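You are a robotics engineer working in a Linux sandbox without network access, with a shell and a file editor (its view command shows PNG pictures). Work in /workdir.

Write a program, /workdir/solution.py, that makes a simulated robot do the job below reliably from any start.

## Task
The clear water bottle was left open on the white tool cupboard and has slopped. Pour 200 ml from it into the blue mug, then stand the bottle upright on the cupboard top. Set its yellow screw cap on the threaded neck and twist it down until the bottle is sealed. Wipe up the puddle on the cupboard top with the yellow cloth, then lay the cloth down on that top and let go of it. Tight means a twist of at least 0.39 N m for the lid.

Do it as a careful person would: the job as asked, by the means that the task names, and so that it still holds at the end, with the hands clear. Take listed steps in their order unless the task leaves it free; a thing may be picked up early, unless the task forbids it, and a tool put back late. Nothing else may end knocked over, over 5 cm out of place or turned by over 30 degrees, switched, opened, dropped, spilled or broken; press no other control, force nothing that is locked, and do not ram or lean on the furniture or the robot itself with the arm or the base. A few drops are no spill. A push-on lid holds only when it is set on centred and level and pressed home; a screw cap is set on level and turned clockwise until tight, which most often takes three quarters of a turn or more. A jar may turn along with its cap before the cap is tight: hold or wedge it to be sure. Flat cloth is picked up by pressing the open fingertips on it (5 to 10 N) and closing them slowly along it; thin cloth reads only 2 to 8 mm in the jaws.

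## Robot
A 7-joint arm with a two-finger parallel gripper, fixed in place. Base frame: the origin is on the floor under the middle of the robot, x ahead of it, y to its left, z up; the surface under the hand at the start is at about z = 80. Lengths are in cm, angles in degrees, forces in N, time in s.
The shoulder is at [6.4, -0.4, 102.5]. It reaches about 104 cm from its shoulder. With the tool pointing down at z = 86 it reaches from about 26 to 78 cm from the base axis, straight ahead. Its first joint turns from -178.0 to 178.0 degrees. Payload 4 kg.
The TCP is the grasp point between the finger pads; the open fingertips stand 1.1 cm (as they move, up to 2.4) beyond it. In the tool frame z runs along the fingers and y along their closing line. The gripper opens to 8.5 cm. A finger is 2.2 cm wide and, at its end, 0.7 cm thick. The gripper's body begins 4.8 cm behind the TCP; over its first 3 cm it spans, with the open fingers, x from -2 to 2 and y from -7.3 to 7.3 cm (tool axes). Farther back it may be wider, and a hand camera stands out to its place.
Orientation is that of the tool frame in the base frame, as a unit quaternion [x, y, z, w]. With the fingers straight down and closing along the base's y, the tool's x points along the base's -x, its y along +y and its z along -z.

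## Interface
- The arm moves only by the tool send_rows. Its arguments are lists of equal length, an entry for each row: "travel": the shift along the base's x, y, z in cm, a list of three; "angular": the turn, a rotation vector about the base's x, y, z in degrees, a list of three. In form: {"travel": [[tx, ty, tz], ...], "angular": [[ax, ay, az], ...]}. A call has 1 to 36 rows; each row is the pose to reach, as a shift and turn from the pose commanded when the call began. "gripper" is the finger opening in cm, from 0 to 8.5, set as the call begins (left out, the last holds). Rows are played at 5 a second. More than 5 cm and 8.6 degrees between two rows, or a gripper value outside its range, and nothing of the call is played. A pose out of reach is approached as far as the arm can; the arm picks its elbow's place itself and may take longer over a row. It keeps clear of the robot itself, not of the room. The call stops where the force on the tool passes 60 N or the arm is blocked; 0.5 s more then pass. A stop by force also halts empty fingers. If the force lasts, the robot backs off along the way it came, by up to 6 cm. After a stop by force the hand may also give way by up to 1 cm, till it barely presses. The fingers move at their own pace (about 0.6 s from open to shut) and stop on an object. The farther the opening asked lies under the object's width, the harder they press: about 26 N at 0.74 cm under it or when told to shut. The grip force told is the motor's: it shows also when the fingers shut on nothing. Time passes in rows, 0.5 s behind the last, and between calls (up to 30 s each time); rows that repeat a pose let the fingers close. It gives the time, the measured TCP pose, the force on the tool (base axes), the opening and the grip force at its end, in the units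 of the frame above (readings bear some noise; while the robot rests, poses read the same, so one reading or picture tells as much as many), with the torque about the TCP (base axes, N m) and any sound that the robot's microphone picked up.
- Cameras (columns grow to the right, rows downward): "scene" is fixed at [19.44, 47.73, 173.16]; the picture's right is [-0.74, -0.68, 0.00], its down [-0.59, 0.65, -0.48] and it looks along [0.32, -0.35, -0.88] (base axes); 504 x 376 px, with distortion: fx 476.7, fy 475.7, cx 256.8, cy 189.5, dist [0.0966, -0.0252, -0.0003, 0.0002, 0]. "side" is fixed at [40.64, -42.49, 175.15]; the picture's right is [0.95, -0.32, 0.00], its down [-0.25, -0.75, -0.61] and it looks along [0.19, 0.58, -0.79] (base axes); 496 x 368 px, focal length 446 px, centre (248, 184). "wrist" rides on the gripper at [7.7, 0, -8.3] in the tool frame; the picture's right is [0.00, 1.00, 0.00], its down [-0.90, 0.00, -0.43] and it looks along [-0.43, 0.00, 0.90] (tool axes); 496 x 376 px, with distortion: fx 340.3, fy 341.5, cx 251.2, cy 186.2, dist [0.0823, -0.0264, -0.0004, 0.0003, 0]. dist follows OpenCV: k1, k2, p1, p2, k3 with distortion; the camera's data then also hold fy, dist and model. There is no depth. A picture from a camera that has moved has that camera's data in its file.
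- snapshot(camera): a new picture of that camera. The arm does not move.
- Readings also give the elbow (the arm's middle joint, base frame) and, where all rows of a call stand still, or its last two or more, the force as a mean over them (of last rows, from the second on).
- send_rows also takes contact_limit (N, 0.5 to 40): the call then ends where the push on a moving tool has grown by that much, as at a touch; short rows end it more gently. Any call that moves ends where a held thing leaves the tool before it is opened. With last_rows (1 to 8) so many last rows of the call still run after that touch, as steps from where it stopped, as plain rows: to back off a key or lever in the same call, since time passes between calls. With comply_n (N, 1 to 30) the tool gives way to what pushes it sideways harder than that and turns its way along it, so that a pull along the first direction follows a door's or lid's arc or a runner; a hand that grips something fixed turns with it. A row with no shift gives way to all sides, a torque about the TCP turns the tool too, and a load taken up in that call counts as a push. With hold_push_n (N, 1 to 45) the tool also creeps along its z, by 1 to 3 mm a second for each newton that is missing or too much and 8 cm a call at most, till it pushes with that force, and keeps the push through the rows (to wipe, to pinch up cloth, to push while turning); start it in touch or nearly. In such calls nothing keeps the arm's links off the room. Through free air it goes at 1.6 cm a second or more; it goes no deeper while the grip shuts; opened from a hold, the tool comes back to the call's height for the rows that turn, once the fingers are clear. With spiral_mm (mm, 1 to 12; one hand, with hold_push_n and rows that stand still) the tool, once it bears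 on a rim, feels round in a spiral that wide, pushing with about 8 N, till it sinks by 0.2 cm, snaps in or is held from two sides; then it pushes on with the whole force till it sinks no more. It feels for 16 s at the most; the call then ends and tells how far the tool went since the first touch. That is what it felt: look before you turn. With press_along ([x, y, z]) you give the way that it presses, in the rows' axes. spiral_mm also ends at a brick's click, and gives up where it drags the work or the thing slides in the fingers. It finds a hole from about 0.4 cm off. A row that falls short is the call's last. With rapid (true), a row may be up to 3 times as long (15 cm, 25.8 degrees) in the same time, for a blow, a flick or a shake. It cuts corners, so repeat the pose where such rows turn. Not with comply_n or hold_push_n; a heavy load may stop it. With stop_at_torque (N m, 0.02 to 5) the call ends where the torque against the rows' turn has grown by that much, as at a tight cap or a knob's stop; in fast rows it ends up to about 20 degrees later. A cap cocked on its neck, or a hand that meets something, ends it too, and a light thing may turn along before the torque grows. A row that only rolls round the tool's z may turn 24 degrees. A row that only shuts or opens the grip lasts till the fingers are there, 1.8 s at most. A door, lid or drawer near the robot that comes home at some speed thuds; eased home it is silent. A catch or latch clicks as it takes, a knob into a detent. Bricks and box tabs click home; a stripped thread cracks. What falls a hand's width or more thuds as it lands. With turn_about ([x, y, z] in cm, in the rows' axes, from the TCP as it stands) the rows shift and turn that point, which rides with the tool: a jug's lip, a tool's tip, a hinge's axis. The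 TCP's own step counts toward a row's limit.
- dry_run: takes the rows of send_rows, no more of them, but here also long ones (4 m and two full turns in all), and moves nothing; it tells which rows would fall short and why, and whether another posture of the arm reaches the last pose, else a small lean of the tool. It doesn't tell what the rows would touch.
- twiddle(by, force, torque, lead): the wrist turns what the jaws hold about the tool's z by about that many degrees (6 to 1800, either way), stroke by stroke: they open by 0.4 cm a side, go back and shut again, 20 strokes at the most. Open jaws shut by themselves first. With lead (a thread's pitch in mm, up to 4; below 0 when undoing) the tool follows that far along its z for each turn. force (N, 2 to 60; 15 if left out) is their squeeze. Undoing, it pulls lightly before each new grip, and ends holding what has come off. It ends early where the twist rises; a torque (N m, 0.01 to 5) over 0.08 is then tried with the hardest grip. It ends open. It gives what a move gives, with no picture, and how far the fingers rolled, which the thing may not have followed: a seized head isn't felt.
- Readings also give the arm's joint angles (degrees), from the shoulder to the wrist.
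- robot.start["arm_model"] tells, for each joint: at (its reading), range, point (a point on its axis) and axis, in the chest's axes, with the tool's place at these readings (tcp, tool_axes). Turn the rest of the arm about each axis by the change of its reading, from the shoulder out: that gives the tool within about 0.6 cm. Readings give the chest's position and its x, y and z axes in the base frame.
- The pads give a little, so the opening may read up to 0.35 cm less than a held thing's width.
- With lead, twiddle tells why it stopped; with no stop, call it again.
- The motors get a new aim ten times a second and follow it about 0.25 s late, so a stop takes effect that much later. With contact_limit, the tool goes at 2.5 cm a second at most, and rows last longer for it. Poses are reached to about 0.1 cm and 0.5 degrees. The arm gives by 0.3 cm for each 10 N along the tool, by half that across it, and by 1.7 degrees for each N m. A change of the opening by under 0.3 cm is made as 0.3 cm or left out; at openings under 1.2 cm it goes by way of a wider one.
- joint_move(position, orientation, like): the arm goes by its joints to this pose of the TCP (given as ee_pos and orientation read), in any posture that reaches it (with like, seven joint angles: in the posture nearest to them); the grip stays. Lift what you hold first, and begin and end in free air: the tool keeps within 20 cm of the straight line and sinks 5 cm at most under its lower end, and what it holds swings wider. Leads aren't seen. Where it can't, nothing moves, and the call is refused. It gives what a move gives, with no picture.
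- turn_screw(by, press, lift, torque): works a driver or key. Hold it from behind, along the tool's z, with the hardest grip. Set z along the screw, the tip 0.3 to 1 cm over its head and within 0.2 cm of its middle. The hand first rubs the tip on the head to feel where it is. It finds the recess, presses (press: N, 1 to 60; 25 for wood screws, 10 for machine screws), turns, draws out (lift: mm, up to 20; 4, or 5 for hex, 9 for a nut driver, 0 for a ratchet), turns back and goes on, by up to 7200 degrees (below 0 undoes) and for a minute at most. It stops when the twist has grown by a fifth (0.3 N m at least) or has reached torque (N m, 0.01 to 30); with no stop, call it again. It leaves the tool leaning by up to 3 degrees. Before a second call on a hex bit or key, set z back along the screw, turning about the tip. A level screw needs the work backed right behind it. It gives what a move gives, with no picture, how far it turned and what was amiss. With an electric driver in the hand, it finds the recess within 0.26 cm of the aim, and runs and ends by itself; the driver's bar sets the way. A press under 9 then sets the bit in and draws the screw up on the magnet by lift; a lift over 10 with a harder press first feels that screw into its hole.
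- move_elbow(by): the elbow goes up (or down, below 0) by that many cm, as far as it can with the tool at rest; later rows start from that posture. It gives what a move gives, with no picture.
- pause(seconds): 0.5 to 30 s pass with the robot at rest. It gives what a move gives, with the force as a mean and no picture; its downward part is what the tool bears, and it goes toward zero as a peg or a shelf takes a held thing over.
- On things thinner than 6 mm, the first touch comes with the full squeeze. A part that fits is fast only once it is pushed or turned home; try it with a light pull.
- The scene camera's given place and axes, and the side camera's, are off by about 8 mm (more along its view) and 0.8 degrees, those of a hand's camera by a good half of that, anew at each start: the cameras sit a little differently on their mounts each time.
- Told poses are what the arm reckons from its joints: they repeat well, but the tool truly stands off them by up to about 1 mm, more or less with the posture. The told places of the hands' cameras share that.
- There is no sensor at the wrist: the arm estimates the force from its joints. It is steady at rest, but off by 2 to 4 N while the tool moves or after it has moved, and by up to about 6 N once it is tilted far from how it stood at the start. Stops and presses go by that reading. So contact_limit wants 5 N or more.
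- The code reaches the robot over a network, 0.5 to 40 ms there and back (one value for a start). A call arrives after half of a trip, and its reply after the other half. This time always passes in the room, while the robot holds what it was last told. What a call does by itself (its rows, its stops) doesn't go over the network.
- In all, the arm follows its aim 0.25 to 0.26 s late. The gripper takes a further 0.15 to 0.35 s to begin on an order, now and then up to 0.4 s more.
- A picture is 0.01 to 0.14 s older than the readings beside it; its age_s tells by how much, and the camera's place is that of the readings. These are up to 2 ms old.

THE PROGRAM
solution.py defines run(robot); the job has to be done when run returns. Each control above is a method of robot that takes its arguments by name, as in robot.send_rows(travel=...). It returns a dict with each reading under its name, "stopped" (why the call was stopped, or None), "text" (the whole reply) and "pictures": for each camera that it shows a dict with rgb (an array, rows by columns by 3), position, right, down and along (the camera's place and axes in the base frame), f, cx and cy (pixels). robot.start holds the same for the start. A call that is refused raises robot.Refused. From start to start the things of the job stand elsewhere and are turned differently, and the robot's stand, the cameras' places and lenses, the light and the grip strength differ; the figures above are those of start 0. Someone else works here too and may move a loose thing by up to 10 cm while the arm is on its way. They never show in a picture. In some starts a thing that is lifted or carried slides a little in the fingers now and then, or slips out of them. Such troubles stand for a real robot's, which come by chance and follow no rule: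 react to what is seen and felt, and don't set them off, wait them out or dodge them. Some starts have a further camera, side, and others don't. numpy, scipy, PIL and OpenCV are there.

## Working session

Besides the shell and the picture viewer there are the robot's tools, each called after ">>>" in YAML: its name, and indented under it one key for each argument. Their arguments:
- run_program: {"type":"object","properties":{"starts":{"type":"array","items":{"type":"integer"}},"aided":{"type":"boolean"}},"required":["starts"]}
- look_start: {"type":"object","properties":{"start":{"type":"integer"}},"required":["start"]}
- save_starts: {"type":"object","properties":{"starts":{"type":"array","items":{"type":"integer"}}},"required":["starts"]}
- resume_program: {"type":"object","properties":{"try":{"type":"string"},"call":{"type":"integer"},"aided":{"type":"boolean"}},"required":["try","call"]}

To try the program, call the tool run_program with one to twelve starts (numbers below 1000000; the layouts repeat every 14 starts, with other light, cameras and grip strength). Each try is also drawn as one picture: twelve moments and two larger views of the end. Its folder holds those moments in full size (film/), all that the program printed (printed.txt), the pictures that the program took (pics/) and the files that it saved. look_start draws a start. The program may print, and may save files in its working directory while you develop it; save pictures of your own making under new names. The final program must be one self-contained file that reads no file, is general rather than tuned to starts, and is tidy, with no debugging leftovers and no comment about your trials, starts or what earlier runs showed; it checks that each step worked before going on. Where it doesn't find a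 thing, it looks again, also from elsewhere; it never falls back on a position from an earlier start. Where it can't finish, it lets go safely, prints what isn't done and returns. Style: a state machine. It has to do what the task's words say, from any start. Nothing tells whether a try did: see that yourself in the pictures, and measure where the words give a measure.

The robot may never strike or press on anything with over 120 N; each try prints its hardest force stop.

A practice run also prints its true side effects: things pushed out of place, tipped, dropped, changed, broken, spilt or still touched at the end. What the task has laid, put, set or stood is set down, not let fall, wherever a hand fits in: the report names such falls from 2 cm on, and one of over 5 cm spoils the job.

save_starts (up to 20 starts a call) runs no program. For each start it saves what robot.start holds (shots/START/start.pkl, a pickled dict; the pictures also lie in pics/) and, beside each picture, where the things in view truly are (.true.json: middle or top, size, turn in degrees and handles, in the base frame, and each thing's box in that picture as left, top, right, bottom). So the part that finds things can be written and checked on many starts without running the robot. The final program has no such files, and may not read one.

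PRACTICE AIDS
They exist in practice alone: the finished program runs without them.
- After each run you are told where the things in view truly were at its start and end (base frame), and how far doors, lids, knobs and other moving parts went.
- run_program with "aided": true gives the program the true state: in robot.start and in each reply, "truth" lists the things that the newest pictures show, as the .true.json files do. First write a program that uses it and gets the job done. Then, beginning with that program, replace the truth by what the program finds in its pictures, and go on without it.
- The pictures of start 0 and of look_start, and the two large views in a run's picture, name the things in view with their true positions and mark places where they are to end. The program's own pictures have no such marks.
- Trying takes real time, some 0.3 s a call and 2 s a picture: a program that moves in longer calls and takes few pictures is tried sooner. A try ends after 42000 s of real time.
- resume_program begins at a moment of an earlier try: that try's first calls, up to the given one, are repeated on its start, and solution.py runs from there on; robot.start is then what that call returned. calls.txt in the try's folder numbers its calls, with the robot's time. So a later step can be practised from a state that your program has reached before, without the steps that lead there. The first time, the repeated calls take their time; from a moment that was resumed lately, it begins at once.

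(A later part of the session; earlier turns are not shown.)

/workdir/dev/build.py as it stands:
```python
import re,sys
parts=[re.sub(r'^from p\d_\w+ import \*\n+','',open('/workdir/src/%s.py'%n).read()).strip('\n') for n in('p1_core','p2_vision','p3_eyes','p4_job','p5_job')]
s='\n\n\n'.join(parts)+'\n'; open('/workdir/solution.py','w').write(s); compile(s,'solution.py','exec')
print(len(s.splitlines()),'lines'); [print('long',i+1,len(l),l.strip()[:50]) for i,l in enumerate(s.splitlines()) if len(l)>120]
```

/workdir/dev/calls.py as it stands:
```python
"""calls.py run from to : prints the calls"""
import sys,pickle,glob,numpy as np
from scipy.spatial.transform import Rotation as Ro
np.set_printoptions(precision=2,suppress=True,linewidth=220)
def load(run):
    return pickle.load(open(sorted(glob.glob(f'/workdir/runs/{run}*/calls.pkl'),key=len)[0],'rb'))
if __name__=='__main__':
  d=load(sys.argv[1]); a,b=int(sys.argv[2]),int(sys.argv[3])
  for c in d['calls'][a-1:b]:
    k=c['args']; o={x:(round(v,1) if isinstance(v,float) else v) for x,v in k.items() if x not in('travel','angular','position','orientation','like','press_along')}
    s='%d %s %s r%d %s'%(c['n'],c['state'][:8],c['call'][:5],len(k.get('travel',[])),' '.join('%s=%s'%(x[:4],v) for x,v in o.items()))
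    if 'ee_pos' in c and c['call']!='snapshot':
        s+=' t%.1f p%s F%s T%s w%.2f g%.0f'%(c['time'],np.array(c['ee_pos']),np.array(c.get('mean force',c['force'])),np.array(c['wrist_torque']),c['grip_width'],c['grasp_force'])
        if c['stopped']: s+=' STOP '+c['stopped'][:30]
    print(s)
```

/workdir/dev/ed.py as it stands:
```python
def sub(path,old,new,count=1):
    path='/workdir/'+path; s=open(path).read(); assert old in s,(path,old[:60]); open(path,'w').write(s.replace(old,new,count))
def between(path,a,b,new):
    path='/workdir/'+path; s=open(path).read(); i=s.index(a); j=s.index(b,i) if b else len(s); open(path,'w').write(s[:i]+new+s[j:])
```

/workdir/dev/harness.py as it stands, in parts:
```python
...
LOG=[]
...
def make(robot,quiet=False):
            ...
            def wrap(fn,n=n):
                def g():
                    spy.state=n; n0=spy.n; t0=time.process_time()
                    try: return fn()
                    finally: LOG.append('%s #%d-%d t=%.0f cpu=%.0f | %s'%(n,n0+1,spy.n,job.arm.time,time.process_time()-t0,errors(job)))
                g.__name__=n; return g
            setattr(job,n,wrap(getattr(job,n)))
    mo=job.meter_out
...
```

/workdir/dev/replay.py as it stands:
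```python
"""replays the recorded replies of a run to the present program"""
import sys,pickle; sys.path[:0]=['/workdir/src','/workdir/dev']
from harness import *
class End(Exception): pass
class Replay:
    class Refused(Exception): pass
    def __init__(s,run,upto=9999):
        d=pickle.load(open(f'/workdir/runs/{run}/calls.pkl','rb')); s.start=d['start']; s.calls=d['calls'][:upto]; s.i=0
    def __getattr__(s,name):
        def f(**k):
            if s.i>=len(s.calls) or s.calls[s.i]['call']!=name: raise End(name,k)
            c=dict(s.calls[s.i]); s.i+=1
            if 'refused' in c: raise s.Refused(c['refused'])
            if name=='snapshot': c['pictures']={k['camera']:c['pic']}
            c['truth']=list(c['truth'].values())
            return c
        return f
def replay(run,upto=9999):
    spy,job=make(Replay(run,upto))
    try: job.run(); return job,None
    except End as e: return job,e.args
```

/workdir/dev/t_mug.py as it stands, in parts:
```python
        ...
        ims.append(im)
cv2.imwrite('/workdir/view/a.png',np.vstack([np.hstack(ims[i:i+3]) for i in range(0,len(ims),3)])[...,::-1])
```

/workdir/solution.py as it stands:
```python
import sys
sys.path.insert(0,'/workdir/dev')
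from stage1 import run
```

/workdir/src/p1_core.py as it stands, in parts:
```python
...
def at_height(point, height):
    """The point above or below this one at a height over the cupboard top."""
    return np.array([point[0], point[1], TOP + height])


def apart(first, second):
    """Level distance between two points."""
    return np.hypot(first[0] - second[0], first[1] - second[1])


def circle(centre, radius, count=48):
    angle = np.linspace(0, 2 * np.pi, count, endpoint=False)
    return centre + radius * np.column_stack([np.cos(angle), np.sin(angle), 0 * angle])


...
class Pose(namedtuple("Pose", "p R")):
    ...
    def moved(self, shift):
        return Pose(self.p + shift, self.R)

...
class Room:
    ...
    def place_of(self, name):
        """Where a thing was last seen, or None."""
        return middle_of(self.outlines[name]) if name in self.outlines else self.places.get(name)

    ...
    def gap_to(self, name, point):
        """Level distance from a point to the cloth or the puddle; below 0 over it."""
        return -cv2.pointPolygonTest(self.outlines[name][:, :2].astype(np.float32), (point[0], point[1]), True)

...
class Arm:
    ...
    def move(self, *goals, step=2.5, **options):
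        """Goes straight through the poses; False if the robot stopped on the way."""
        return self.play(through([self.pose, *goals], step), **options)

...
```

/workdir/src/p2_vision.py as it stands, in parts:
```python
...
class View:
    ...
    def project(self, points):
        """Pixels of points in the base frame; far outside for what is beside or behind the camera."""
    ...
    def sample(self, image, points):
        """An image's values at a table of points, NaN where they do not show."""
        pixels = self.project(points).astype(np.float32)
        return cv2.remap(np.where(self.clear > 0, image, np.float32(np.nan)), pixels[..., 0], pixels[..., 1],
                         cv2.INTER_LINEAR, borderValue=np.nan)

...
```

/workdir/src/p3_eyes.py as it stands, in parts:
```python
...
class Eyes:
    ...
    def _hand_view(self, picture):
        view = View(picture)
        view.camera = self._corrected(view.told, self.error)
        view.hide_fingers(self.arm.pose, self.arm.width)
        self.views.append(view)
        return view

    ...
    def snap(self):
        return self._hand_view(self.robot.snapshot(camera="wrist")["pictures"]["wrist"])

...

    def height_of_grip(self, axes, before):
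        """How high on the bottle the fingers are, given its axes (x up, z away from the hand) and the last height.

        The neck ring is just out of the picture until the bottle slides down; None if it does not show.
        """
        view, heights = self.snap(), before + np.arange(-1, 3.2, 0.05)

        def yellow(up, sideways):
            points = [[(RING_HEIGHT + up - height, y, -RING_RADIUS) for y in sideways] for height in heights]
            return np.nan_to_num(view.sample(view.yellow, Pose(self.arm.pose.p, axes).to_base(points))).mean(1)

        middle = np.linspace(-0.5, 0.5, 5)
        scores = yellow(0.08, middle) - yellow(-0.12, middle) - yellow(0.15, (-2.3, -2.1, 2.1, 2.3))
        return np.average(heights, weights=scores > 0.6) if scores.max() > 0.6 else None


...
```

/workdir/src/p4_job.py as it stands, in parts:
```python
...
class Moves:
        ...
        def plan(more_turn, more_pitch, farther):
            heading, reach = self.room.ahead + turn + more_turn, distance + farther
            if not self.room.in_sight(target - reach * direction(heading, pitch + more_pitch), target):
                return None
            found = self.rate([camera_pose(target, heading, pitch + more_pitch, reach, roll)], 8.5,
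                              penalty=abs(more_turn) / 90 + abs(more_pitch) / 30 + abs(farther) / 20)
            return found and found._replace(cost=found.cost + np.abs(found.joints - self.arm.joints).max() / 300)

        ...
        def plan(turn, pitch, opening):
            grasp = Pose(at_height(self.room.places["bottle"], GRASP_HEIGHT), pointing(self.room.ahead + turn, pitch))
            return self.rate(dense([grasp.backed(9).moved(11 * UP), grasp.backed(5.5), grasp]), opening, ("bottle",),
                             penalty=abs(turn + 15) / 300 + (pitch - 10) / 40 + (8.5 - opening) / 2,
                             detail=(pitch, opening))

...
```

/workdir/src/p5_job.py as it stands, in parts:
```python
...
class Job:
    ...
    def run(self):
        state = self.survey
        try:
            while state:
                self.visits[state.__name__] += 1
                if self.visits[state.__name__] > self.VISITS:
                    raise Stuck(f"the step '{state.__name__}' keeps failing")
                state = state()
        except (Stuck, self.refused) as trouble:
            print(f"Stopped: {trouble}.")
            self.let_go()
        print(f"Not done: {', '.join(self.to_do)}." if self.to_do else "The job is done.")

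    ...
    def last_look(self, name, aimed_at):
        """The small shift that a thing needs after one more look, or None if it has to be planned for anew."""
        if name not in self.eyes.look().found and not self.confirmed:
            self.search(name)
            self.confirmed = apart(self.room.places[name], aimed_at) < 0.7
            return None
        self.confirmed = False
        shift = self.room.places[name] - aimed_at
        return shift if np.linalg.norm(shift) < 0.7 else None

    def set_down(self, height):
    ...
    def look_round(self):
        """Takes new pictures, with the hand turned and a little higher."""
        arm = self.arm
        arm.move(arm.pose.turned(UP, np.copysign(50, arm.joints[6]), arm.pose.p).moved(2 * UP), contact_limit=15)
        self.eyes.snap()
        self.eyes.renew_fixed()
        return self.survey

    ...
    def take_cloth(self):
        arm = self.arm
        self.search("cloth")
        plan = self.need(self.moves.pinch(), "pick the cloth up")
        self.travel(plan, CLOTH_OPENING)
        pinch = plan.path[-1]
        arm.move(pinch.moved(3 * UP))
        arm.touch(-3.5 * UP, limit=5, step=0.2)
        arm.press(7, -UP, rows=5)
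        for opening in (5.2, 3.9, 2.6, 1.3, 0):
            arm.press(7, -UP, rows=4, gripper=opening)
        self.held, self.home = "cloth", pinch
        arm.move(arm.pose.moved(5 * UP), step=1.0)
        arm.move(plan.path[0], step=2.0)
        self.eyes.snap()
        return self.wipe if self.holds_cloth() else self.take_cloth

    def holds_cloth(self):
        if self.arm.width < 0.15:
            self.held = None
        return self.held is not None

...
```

```bash
cd /workdir; rm -rf src_bak4; cp -r src src_bak4; python3 - <<'E'
import sys; sys.path.insert(0,'dev')
from ed import *
sub('src/p5_job.py','''        """The small shift that a thing needs after one more look, or None if it has to be planned for anew."""
        if name not in''','''        """The small shift that a thing needs after one more look, or None if it has to be planned for anew."""
        before = dict(self.room.places)
        if name not in''')
sub('src/p5_job.py','''        shift = self.room.places[name] - aimed_at
        return shift if np.linalg.norm(shift) < 0.7 else None''','''        shift = self.room.places[name] - aimed_at
        others_stand = all(apart(place, self.room.places[other]) < 1.5 for other, place in before.items())
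        return shift if np.linalg.norm(shift) < 0.7 and others_stand else None''')
sub('src/p5_job.py','''        pinch = plan.path[-1]
        arm.move(pinch.moved(3 * UP))''','''        if self.eyes.cloth_has_moved():
            return self.take_cloth
        pinch = plan.path[-1]
        arm.move(pinch.moved(3 * UP))''')
sub('src/p3_eyes.py','''    def height_of_grip(''','''    def cloth_has_moved(self):
        """Whether the hand camera, from close above, now sees bare top where the cloth's inner part was."""
        view, middle = self.snap(), self.room.place_of("cloth")
        inner = circle(at_height(middle, 0.4), 0.6 * self.room.gap_to("cloth", middle))
        return np.mean(view.sample(view.yellow, inner[None]) < 0.3) > 0.15

    def height_of_grip(''')
sub('src/p5_job.py','''        except (Stuck, self.refused) as trouble:
''','''        except Exception as trouble:  # whatever it is, nothing may stay in the hand
''')
sub('src/p5_job.py','''        self.eyes.snap()
        return self.wipe if self.holds_cloth()''','''        return self.wipe if self.holds_cloth()''')
E
grep -n "snap()" src/p5_job.py; python3 - <<'E'
import sys; sys.path[:0]=['/workdir/dev','/workdir/src']
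from calls import load
for run in '052_start43 052_start49 052_start44'.split():
    print([(c['call'][:4],c.get('grip_width')) for c in load(run)['calls'] if c['state']=='take_cloth'][:18])
E
```

```text
153:        self.eyes.snap()
323:        view = self.eyes.snap()
[('join', 8.53), ('snap', None), ('join', 8.53), ('send', 6.52), ('send', 6.52), ('send', 6.57), ('send', 6.59), ('send', 5.28), ('send', 4.0), ('send', 2.56), ('send', 1.32), ('send', 0.76), ('send', 0.76), ('send', 0.76), ('snap', None), ('join', 8.48), ('snap', None), ('join', 8.48)]
[('join', 8.53), ('join', 8.53), ('snap', None), ('join', 8.53), ('send', 6.53), ('send', 6.53), ('send', 6.55), ('send', 6.55), ('send', 5.25), ('send', 3.95), ('send', 2.6), ('send', 1.35), ('send', 0.75), ('send', 0.68), ('send', 0.68), ('snap', None)]
[('join', 8.52), ('snap', None), ('join', 8.52), ('send', 6.52), ('send', 6.52), ('send', 6.56), ('send', 6.6), ('send', 5.24), ('send', 3.76), ('send', 2.52), ('send', 1.24), ('send', 0.72), ('send', 0.72), ('send', 0.72), ('snap', None)]
```

```bash
cd /workdir; python3 - <<'E'
import sys; sys.path.insert(0,'dev')
from ed import *
sub('dev/replay.py','class End(Exception)','class End(BaseException)')
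sub('dev/harness.py','''                    try: return fn()
''','''                    try: return fn()
                    except Exception:
                        import traceback; LOG.append('   '+traceback.format_exc()); raise
''')
E
python3 dev/build.py; python3 -m pyflakes solution.py 2>&1 | head; python3 - <<'E'
import sys; sys.path[:0]=['/workdir/dev','/workdir/src']
from replay import *
# the new cloth check, on the recorded poses: needs only the geometry here
job,e=replay('052_start49',193); print(e[0], job.room.gap_to('cloth',job.room.place_of('cloth')))
v=job.eyes._hand_view(job.arm.robot.r.calls[191]['pic']); m=job.room.place_of('cloth')
inner=circle(at_height(m,0.4),0.6*job.room.gap_to('cloth',m)); print(np.round(v.sample(v.yellow,inner[None]),1))
E
```

```text
1839 lines
python3.13: No module named pyflakes
The mug holds 194 ml.
The cap took a twist of 0.51 N m.
snapshot -11.016244537811708
[[0.6 0.7 0.6 0.7 0.7 0.6 0.8 0.5 0.  0.  0.  0.  0.  0.  0.  0.  0.  0.  0.  0.  0.2 0.4 0.9 1.  1.  1.  1.  1.  1.  1.  1.  0.9 0.9 0.9 0.8 0.8 0.9 1.  1.  1.  1.  1.  1.  1.  0.8 0.5 0.5 0.6]]
```

```bash
cd /workdir; python3 - <<'E'
import sys; sys.path[:0]=['/workdir/dev','/workdir/src']
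from replay import *
job,e=replay('052_start49',193)
C=job.arm.robot.r.calls
job,e=replay('052_start49',192)
v=job.eyes.views[-1]; m=job.room.place_of('cloth')
im=np.ascontiguousarray(np.asarray(C[191]['pic']['rgb'])[...,::-1])
for p in v.project(circle(at_height(m,0.4),6.6)): cv2.circle(im,tuple(map(int,p)),2,(0,0,255),-1)
cv2.imwrite('view/a.png',np.hstack([im,cv2.cvtColor(np.uint8(v.yellow*255),cv2.COLOR_GRAY2BGR)]))
print(np.round(v.sample(v.yellow,circle(at_height(m,0.4),6.6)[None]),1))
E
```

```text
The mug holds 194 ml.
The cap took a twist of 0.51 N m.
The mug holds 194 ml.
The cap took a twist of 0.51 N m.
[[1. 1. 1. 1. 1. 1. 1. 1. 1. 1. 1. 1. 1. 1. 1. 1. 1. 1. 1. 1. 1. 1. 1. 1. 1. 1. 1. 1. 1. 1. 1. 1. 1. 1. 1. 1. 1. 1. 1. 1. 1. 1. 1. 1. 1. 1. 1. 1.]]
```

View /workdir/view/a.png

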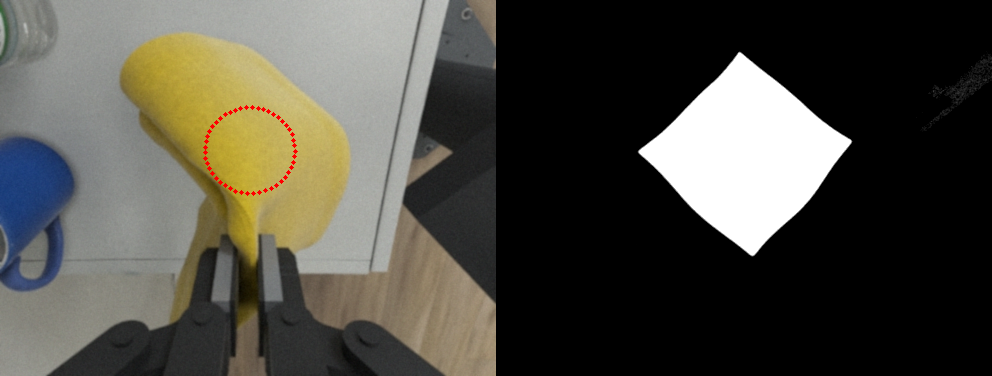

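```bash
cd /workdir; sed -i 's/0.6 \* self.room.gap_to("cloth", middle))/0.6 * abs(self.room.gap_to("cloth", middle)))/' src/p3_eyes.py; python3 dev/build.py; cp solution.py solution_053.py
```

```text
1839 lines
```

>>> run_program:
  starts: [1022,1025,1028,1033,1034,1024]

```text
start 1022: the program ran to its end; ended at 413 s after 227 calls; force stops 0; side effects: none; picture: runs/053_start1022/film.png
truly, at the start (base frame, cm): water bottle middle [65.1, 31.9, 90.6], turned 70.0 degrees; mug middle [52.3, 46.0, 84.7], turned -53.0 degrees; tool cupboard top top [64.8, 11.0, 80.0], turned -45.0 degrees; microfibre cloth middle [42.5, 23.0, 80.3], its own corners [[58.9, 22.7, 80.5], [43.4, 38.9, 80.3], [27.0, 23.4, 80.4], [42.4, 7.2, 80.3]], 100% lying open; lid middle [58.7, 10.6, 80.6], turned 135.0 degrees; top left parts cabinet drawer middle [72.5, 18.2, 103.4], slid to 0.0 (shut 0.0, open 12.5)
truly, at the end (base frame, cm): water bottle middle [56.8, 31.3, 90.6], turned -131.0 degrees; mug middle [52.3, 46.0, 84.7], turned -53.0 degrees; tool cupboard top top [64.8, 11.0, 80.0], turned -45.0 degrees; microfibre cloth middle [39.7, 22.9, 81.7], its own corners [[44.9, 25.4, 80.3], [37.2, 26.6, 80.3], [29.5, 26.1, 80.3], [40.8, 16.0, 80.3]], 34% lying open; top left parts cabinet drawer middle [72.5, 18.2, 103.4], slid to 0.0 (shut 0.0, open 12.5); middle left parts cabinet drawer middle [72.5, 18.2, 93.7], slid to 0.0 (shut 0.0, open 12.5); lid middle [56.8, 31.3, 101.0], turned 18.0 degrees; top second parts cabinet drawer middle [79.4, 11.3, 103.4], slid to 0.0 (shut 0.0, open 12.5); middle second parts cabinet drawer middle [79.4, 11.3, 93.7], slid to 0.0 (shut 0.0, open 12.5); nut middle [71.7, 15.6, 81.6], turned -110.0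 degrees; bottom left parts cabinet drawer middle [72.5, 18.2, 84.0], slid to 0.0 (shut 0.0, open 12.5); masking tape middle [72.8, -12.0, 81.2], turned 135.0 degrees; bottom second parts cabinet drawer middle [79.4, 11.3, 84.0], slid to 0.0 (shut 0.0, open 12.5); washer middle [78.6, 8.8, 81.3], turned -110.0 degrees; top third parts cabinet drawer middle [86.2, 4.4, 103.4], slid to 0.0 (shut 0.0, open 12.5); middle third parts cabinet drawer middle [86.2, 4.4, 93.7], slid to 0.0 (shut 0.0, open 12.5)
truly, parts that move: top left parts cabinet drawer slides from 0 (shut) to 125 (open) mm: 0 at the start, 0 to 0 on the way, 0 at the end; middle left parts cabinet drawer slides from 0 (shut) to 125 (open) mm: 0 at the start, 0 to 0 on the way, 0 at the end; top second parts cabinet drawer slides from 0 (shut) to 125 (open) mm: 0 at the start, 0 to 0 on the way, 0 at the end; middle second parts cabinet drawer slides from 0 (shut) to 125 (open) mm: 0 at the start, 0 to 0 on the way, 0 at the end; top third parts cabinet drawer slides from 0 (shut) to 125 (open) mm: 0 at the start, 0 to 0 on the way, 0 at the end; bottom left parts cabinet drawer slides from 0 (shut) to 125 (open) mm: 0 at the start, 0 to 0 on the way, 0 at the end; middle third parts cabinet drawer slides from 0 (shut) to 125 (open) mm: 0 at the start, 0 to 0 on the way, 0 at the end; bottom second parts cabinet drawer slides from 0 (shut) to 125 (open) mm: 0 at the start, 0 to 0 on the way, 0 at the end
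The mug holds 219 ml.
The cap took a twist of 0.63 N m.
The job is done.

start 1025: the program ran to its end; ended at 384 s after 226 calls; force stops 0; side effects: none; picture: runs/053_start1025/film.png
truly, at the start (base frame, cm): water bottle middle [60.6, 31.2, 90.6], turned -95.0 degrees; mug middle [47.4, 46.4, 84.7], turned -9.0 degrees; tool cupboard top top [61.2, 14.6, 80.0], turned -45.0 degrees; microfibre cloth middle [39.0, 26.5, 80.3], its own corners [[55.3, 26.3, 80.5], [39.9, 42.5, 80.3], [23.4, 26.9, 80.4], [38.9, 10.7, 80.3]], 100% lying open; top left parts cabinet drawer middle [69.0, 21.7, 103.4], slid to 0.0 (shut 0.0, open 12.5); lid middle [55.2, 14.1, 80.6], turned 135.0 degrees; top second parts cabinet drawer middle [75.9, 14.8, 103.4], slid to 0.0 (shut 0.0, open 12.5); middle left parts cabinet drawer middle [69.0, 21.7, 93.7], slid to 0.0 (shut 0.0, open 12.5); nut middle [68.2, 19.2, 91.3], turned -110.0 degrees
truly, at the end (base frame, cm): water bottle middle [59.7, 31.8, 90.6], turned 76.0 degrees; mug middle [47.4, 46.4, 84.7], turned -9.0 degrees; tool cupboard top top [61.2, 14.6, 80.0], turned -45.0 degrees; microfibre cloth middle [36.0, 25.1, 82.0], its own corners [[41.4, 24.6, 80.3], [30.9, 28.0, 80.3], [26.4, 28.6, 80.3], [36.5, 19.8, 80.5]], 29% lying open; top left parts cabinet drawer middle [69.0, 21.7, 103.4], slid to 0.0 (shut 0.0, open 12.5); lid middle [59.7, 31.8, 101.0], turned 10.0 degrees; middle left parts cabinet drawer middle [69.0, 21.7, 93.7], slid to 0.0 (shut 0.0, open 12.5); top second parts cabinet drawer middle [75.9, 14.8, 103.4], slid to 0.0 (shut 0.0, open 12.5); middle second parts cabinet drawer middle [75.9, 14.8, 93.7], slid to 0.0 (shut 0.0, open 12.5); nut middle [68.2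, 19.2, 81.6], turned -110.0 degrees; bottom left parts cabinet drawer middle [69.0, 21.7, 84.0], slid to 0.0 (shut 0.0, open 12.5); masking tape middle [69.3, -8.5, 81.2], turned 135.0 degrees; bottom second parts cabinet drawer middle [75.9, 14.8, 84.0], slid to 0.0 (shut 0.0, open 12.5); washer middle [75.0, 12.3, 81.3], turned -110.0 degrees; top third parts cabinet drawer middle [82.7, 8.0, 103.4], slid to 0.0 (shut 0.0, open 12.5); middle third parts cabinet drawer middle [82.7, 8.0, 93.7], slid to 0.0 (shut 0.0, open 12.5)
truly, parts that move: top left parts cabinet drawer slides from 0 (shut) to 125 (open) mm: 0 at the start, 0 to 0 on the way, 0 at the end; top second parts cabinet drawer slides from 0 (shut) to 125 (open) mm: 0 at the start, 0 to 0 on the way, 0 at the end; middle left parts cabinet drawer slides from 0 (shut) to 125 (open) mm: 0 at the start, 0 to 0 on the way, 0 at the end; middle second parts cabinet drawer slides from 0 (shut) to 125 (open) mm: 0 at the start, 0 to 0 on the way, 0 at the end; top third parts cabinet drawer slides from 0 (shut) to 125 (open) mm: 0 at the start, 0 to 0 on the way, 0 at the end; bottom left parts cabinet drawer slides from 0 (shut) to 125 (open) mm: 0 at the start, 0 to 0 on the way, 0 at the end; middle third parts cabinet drawer slides from 0 (shut) to 125 (open) mm: 0 at the start, 0 to 0 on the way, 0 at the end; bottom second parts cabinet drawer slides from 0 (shut) to 125 (open) mm: 0 at the start, 0 to 0 on the way, 0 at the end
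The mug holds 206 ml.
The cap took a twist of 0.51 N m.
The job is done.

start 1028: the program ran to its end; ended at 470 s after 266 calls; force stops 0; side effects: none; picture: runs/053_start1028/film.png
truly, at the start (base frame, cm): water bottle middle [61.9, 21.5, 90.6], turned 62.0 degrees; mug middle [53.3, 30.9, 84.7], turned -69.0 degrees; tool cupboard top top [64.8, 4.0, 80.0], turned -45.0 degrees; microfibre cloth middle [42.5, 15.9, 80.3], its own corners [[58.9, 15.7, 80.5], [43.4, 31.9, 80.3], [27.0, 16.3, 80.4], [42.4, 0.1, 80.3]], 100% lying open
truly, at the end (base frame, cm): water bottle middle [63.1, 21.4, 90.6], turned -121.0 degrees; mug middle [53.3, 30.9, 84.7], turned -69.0 degrees; tool cupboard top top [64.8, 4.0, 80.0], turned -45.0 degrees; microfibre cloth middle [41.0, 15.2, 82.1], its own corners [[47.0, 16.6, 80.3], [38.5, 22.0, 80.3], [37.2, 20.6, 80.8], [40.2, 9.1, 80.2]], 25% lying open; top left parts cabinet drawer middle [72.5, 11.1, 103.4], slid to 0.0 (shut 0.0, open 12.5); masking tape middle [72.8, -19.1, 81.2], turned 135.0 degrees; middle left parts cabinet drawer middle [72.5, 11.1, 93.7], slid to 0.0 (shut 0.0, open 12.5); top second parts cabinet drawer middle [79.4, 4.2, 103.4], slid to 0.0 (shut 0.0, open 12.5); middle second parts cabinet drawer middle [79.4, 4.2, 93.7], slid to 0.0 (shut 0.0, open 12.5); lid middle [63.1, 21.4, 101.0], turned 1.0 degrees; nut middle [71.7, 8.6, 81.6], turned -110.0 degrees; bottom left parts cabinet drawer middle [72.5, 11.1, 84.0], slid to 0.0 (shut 0.0, open 12.5); top third parts cabinet drawer middle [86.2, -2.6, 103.4], slid to 0.0 (shut 0.0, open 12.5); washer middle [78.6, 1.7, 81.3], turned -110.0 degrees; bottom second parts cabinet drawer middle [79.4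, 4.2, 84.0], slid to 0.0 (shut 0.0, open 12.5); middle third parts cabinet drawer middle [86.2, -2.6, 93.7], slid to 0.0 (shut 0.0, open 12.5)
truly, parts that move: top left parts cabinet drawer slides from 0 (shut) to 125 (open) mm: 0 at the start, 0 to 0 on the way, 0 at the end; top second parts cabinet drawer slides from 0 (shut) to 125 (open) mm: 0 at the start, 0 to 0 on the way, 0 at the end; middle left parts cabinet drawer slides from 0 (shut) to 125 (open) mm: 0 at the start, 0 to 0 on the way, 0 at the end; middle second parts cabinet drawer slides from 0 (shut) to 125 (open) mm: 0 at the start, 0 to 0 on the way, 0 at the end; bottom left parts cabinet drawer slides from 0 (shut) to 125 (open) mm: 0 at the start, 0 to 0 on the way, 0 at the end; top third parts cabinet drawer slides from 0 (shut) to 125 (open) mm: 0 at the start, 0 to 0 on the way, 0 at the end; bottom second parts cabinet drawer slides from 0 (shut) to 125 (open) mm: 0 at the start, 0 to 0 on the way, 0 at the end; middle third parts cabinet drawer slides from 0 (shut) to 125 (open) mm: 0 at the start, 0 to 0 on the way, 0 at the end
The mug holds 194 ml.
The cap took a twist of 0.50 N m.
The job is done.

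start 1033: the program ran to its end; ended at 394 s after 221 calls; force stops 0; side effects: none; picture: runs/053_start1033/film.png
truly, at the start (base frame, cm): water bottle middle [58.9, 29.6, 90.6], turned 167.0 degrees; mug middle [45.4, 40.3, 84.7], turned -76.0 degrees; tool cupboard top top [61.2, 7.5, 80.0], turned -45.0 degrees; microfibre cloth middle [39.0, 19.4, 80.3], its own corners [[55.3, 19.2, 80.5], [39.9, 35.4, 80.3], [23.4, 19.9, 80.4], [38.9, 3.7, 80.3]], 100% lying open; top left parts cabinet drawer middle [69.0, 14.6, 103.4], slid to 0.0 (shut 0.0, open 12.5); middle left parts cabinet drawer middle [69.0, 14.6, 93.7], slid to 0.0 (shut 0.0, open 12.5); lid middle [55.2, 7.1, 80.6], turned 135.0 degrees; top second parts cabinet drawer middle [75.9, 7.8, 103.4], slid to 0.0 (shut 0.0, open 12.5); bottom left parts cabinet drawer middle [69.0, 14.6, 84.0], slid to 0.0 (shut 0.0, open 12.5); middle second parts cabinet drawer middle [75.9, 7.8, 93.7], slid to 0.0 (shut 0.0, open 12.5); top third parts cabinet drawer middle [82.7, 0.9, 103.4], slid to 0.0 (shut 0.0, open 12.5); bottom second parts cabinet drawer middle [75.9, 7.8, 84.0], slid to 0.0 (shut 0.0, open 12.5)
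truly, at the end (base frame, cm): water bottle middle [60.1, 26.0, 90.6], turned -13.0 degrees; mug middle [45.4, 40.3, 84.7], turned -76.0 degrees; tool cupboard top top [61.2, 7.5, 80.0], turned -45.0 degrees; microfibre cloth middle [36.7, 18.1, 82.2], its own corners [[41.8, 20.0, 80.3], [34.8, 25.3, 80.3], [32.5, 23.8, 80.4], [36.5, 12.4, 80.3]], 24% lying open; top left parts cabinet drawer middle [69.0, 14.6, 103.4], slid to 0.0 (shut 0.0, open 12.5); middle left parts cabinet drawer middle [69.0, 14.6, 93.7], slid to 0.0 (shut 0.0, open 12.5); lid middle [60.1, 26.0, 101.0], turned 4.0 degrees; top second parts cabinet drawer middle [75.9, 7.8, 103.4], slid to 0.0 (shut 0.0, open 12.5); washer middle [75.0, 5.2, 91.0], turned -110.0 degrees; middle second parts cabinet drawer middle [75.9, 7.8, 93.7], slid to 0.0 (shut 0.0, open 12.5); nut middle [68.2, 12.1, 81.6], turned -110.0 degrees; bottom left parts cabinet drawer middle [69.0, 14.6, 84.0], slid to 0.0 (shut 0.0, open 12.5); bottom second parts cabinet drawer middle [75.9, 7.8, 84.0], slid to 0.0 (shut 0.0, open 12.5); washer middle [75.0, 5.2, 81.3], turned -110.0 degrees; masking tape middle [69.3, -15.6, 81.2], turned 135.0 degrees; top third parts cabinet drawer middle [82.7, 0.9, 103.4], slid to 0.0 (shut 0.0, open 12.5)
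truly, parts that move: top left parts cabinet drawer slides from 0 (shut) to 125 (open) mm: 0 at the start, 0 to 0 on the way, 0 at the end; middle left parts cabinet drawer slides from 0 (shut) to 125 (open) mm: 0 at the start, 0 to 0 on the way, 0 at the end; top second parts cabinet drawer slides from 0 (shut) to 125 (open) mm: 0 at the start, 0 to 0 on the way, 0 at the end; bottom left parts cabinet drawer slides from 0 (shut) to 125 (open) mm: 0 at the start, 0 to 0 on the way, 0 at the end; middle second parts cabinet drawer slides from 0 (shut) to 125 (open) mm: 0 at the start, 0 to 0 on the way, 0 at the end; top third parts cabinet drawer slides from 0 (shut) to 125 (open) mm: 0 at the start, 0 to 0 on the way, 0 at the end; bottom second parts cabinet drawer slides from 0 (shut) to 125 (open) mm: 0 at the start, 0 to 0 on the way, 0 at the end; middle third parts cabinet drawer slides from 0 (shut) to 125 (open) mm: 0 at the start, 0 to 0 on the way, 0 at the end
The mug holds 193 ml.
The cap took a twist of 0.67 N m.
The job is done.

start 1034: the program ran to its end; ended at 1081 s after 670 calls; force stops 0; side effects: cleaning cloth was laid on the spill, not wiped over it; picture: runs/053_start1034/film.png
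truly, at the start (base frame, cm): water bottle middle [66.9, 33.7, 90.6], turned -79.0 degrees; mug middle [51.1, 48.4, 84.7], turned 36.0 degrees; tool cupboard top top [68.3, 14.6, 80.0], turned -45.0 degrees; microfibre cloth middle [46.0, 26.5, 80.3], its own corners [[62.4, 26.3, 80.5], [46.9, 42.5, 80.3], [30.5, 26.9, 80.4], [46.0, 10.7, 80.3]], 100% lying open
truly, at the end (base frame, cm): water bottle middle [62.6, 33.2, 90.6], turned 16.0 degrees; mug middle [51.1, 48.4, 84.7], turned 36.0 degrees; tool cupboard top top [68.3, 14.6, 80.0], turned -45.0 degrees; microfibre cloth middle [49.2, 25.5, 80.3], its own corners [[65.3, 24.3, 80.5], [51.0, 41.4, 80.3], [33.7, 26.8, 80.4], [48.3, 9.8, 80.3]], 100% lying open; top left parts cabinet drawer middle [76.1, 21.7, 103.4], slid to 0.0 (shut 0.0, open 12.5); top second parts cabinet drawer middle [82.9, 14.8, 103.4], slid to 0.0 (shut 0.0, open 12.5); top third parts cabinet drawer middle [89.8, 8.0, 103.4], slid to 0.0 (shut 0.0, open 12.5); nut middle [75.2, 19.2, 91.3], turned -110.0 degrees; middle left parts cabinet drawer middle [76.1, 21.7, 93.7], slid to 0.0 (shut 0.0, open 12.5); middle second parts cabinet drawer middle [82.9, 14.8, 93.7], slid to 0.0 (shut 0.0, open 12.5); washer middle [82.1, 12.3, 91.0], turned -110.0 degrees; masking tape middle [76.4, -8.5, 81.2], turned 135.0 degrees
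truly, parts that move: top left parts cabinet drawer slides from 0 (shut) to 125 (open) mm: 0 at the start, 0 to 0 on the way, 0 at the end; middle left parts cabinet drawer slides from 0 (shut) to 125 (open) mm: 0 at the start, 0 to 0 on the way, 0 at the end; top second parts cabinet drawer slides from 0 (shut) to 125 (open) mm: 0 at the start, 0 to 0 on the way, 0 at the end; middle second parts cabinet drawer slides from 0 (shut) to 125 (open) mm: 0 at the start, 0 to 0 on the way, 0 at the end; bottom left parts cabinet drawer slides from 0 (shut) to 125 (open) mm: 0 at the start, 0 to 0 on the way, 0 at the end; top third parts cabinet drawer slides from 0 (shut) to 125 (open) mm: 0 at the start, 0 to 0 on the way, 0 at the end; bottom second parts cabinet drawer slides from 0 (shut) to 125 (open) mm: 0 at the start, 0 to 0 on the way, 0 at the end; middle third parts cabinet drawer slides from 0 (shut) to 125 (open) mm: 0 at the start, 0 to 0 on the way, 0 at the end
The mug holds 209 ml.
Stopped: the cap is nowhere to be seen.
Not done: seal the bottle, wipe up the puddle, lay the cloth down.

start 1024: the program ran to its end; ended at 503 s after 307 calls; force stops 0; side effects: none; picture: runs/053_start1024/film.png
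truly, at the start (base frame, cm): water bottle middle [88.0, 18.0, 90.6], turned 70.0 degrees; mug middle [73.5, 34.3, 84.7], turned -71.0 degrees; tool cupboard top top [86.0, 4.0, 80.0], turned -45.0 degrees; microfibre cloth middle [63.7, 15.9, 80.3], its own corners [[80.1, 15.7, 80.5], [64.6, 31.9, 80.3], [48.2, 16.3, 80.4], [63.6, 0.1, 80.3]], 100% lying open
truly, at the end (base frame, cm): water bottle middle [83.2, 23.5, 90.6], turned -42.0 degrees; mug middle [73.5, 34.3, 84.7], turned -71.0 degrees; tool cupboard top top [86.0, 4.0, 80.0], turned -45.0 degrees; microfibre cloth middle [62.5, 16.2, 81.9], its own corners [[60.2, 12.9, 80.2], [63.4, 25.2, 80.3], [53.8, 16.0, 80.4], [64.1, 12.5, 80.2]], 33% lying open; masking tape middle [94.0, -19.1, 81.2], turned 135.0 degrees; top left parts cabinet drawer middle [93.7, 11.1, 103.4], slid to 0.0 (shut 0.0, open 12.5); middle left parts cabinet drawer middle [93.7, 11.1, 93.7], slid to 0.0 (shut 0.0, open 12.5); top second parts cabinet drawer middle [100.6, 4.2, 103.4], slid to 0.0 (shut 0.0, open 12.5); middle second parts cabinet drawer middle [100.6, 4.2, 93.7], slid to 0.0 (shut 0.0, open 12.5); nut middle [92.9, 8.6, 81.6], turned -110.0 degrees; lid middle [83.2, 23.5, 101.0], turned 88.0 degrees; bottom left parts cabinet drawer middle [93.7, 11.1, 84.0], slid to 0.0 (shut 0.0, open 12.5); washer middle [99.8, 1.7, 81.3], turned -110.0 degrees; top third parts cabinet drawer middle [107.5, -2.6, 103.4], slid to 0.0 (shut 0.0, open 12.5); bottom second parts cabinet drawer middle [100.6, 4.2, 84.0], slid to 0.0 (shut 0.0, open 12.5); middle third parts cabinet drawer middle [107.5, -2.6, 93.7], slid to 0.0 (shut 0.0, open 12.5)
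truly, parts that move: top left parts cabinet drawer slides from 0 (shut) to 125 (open) mm: 0 at the start, 0 to 0 on the way, 0 at the end; middle left parts cabinet drawer slides from 0 (shut) to 125 (open) mm: 0 at the start, 0 to 0 on the way, 0 at the end; top second parts cabinet drawer slides from 0 (shut) to 125 (open) mm: 0 at the start, 0 to 0 on the way, 0 at the end; middle second parts cabinet drawer slides from 0 (shut) to 125 (open) mm: 0 at the start, 0 to 0 on the way, 0 at the end; bottom left parts cabinet drawer slides from 0 (shut) to 125 (open) mm: 0 at the start, 0 to 0 on the way, 0 at the end; top third parts cabinet drawer slides from 0 (shut) to 125 (open) mm: 0 at the start, 0 to 0 on the way, 0 at the end; bottom second parts cabinet drawer slides from 0 (shut) to 125 (open) mm: 0 at the start, 0 to 0 on the way, 0 at the end; middle third parts cabinet drawer slides from 0 (shut) to 125 (open) mm: 0 at the start, 0 to 0 on the way, 0 at the end
The mug holds 196 ml.
The cap took a twist of 0.51 N m.
The job is done.
```

```bash
cd /workdir; ls runs | tail -10; ls runs/053_start1034; cat runs/053_start1034/printed.txt; wc -l src/*
```

```text
052_start49
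052_start50
052_start52
052_start55
053_start1022
053_start1024
053_start1025
053_start1028
053_start1033
053_start1034
calls.txt
film
film.png
pics
printed.txt
solution.py
The mug holds 209 ml.
Stopped: the cap is nowhere to be seen.
Not done: seal the bottle, wipe up the puddle, lay the cloth down.
      0 src/__pycache__
    436 src/p1_core.py
    268 src/p2_vision.py
    293 src/p3_eyes.py
    245 src/p4_job.py
    601 src/p5_job.py
   1843 totalwc: src/__pycache__: Is a directory
```

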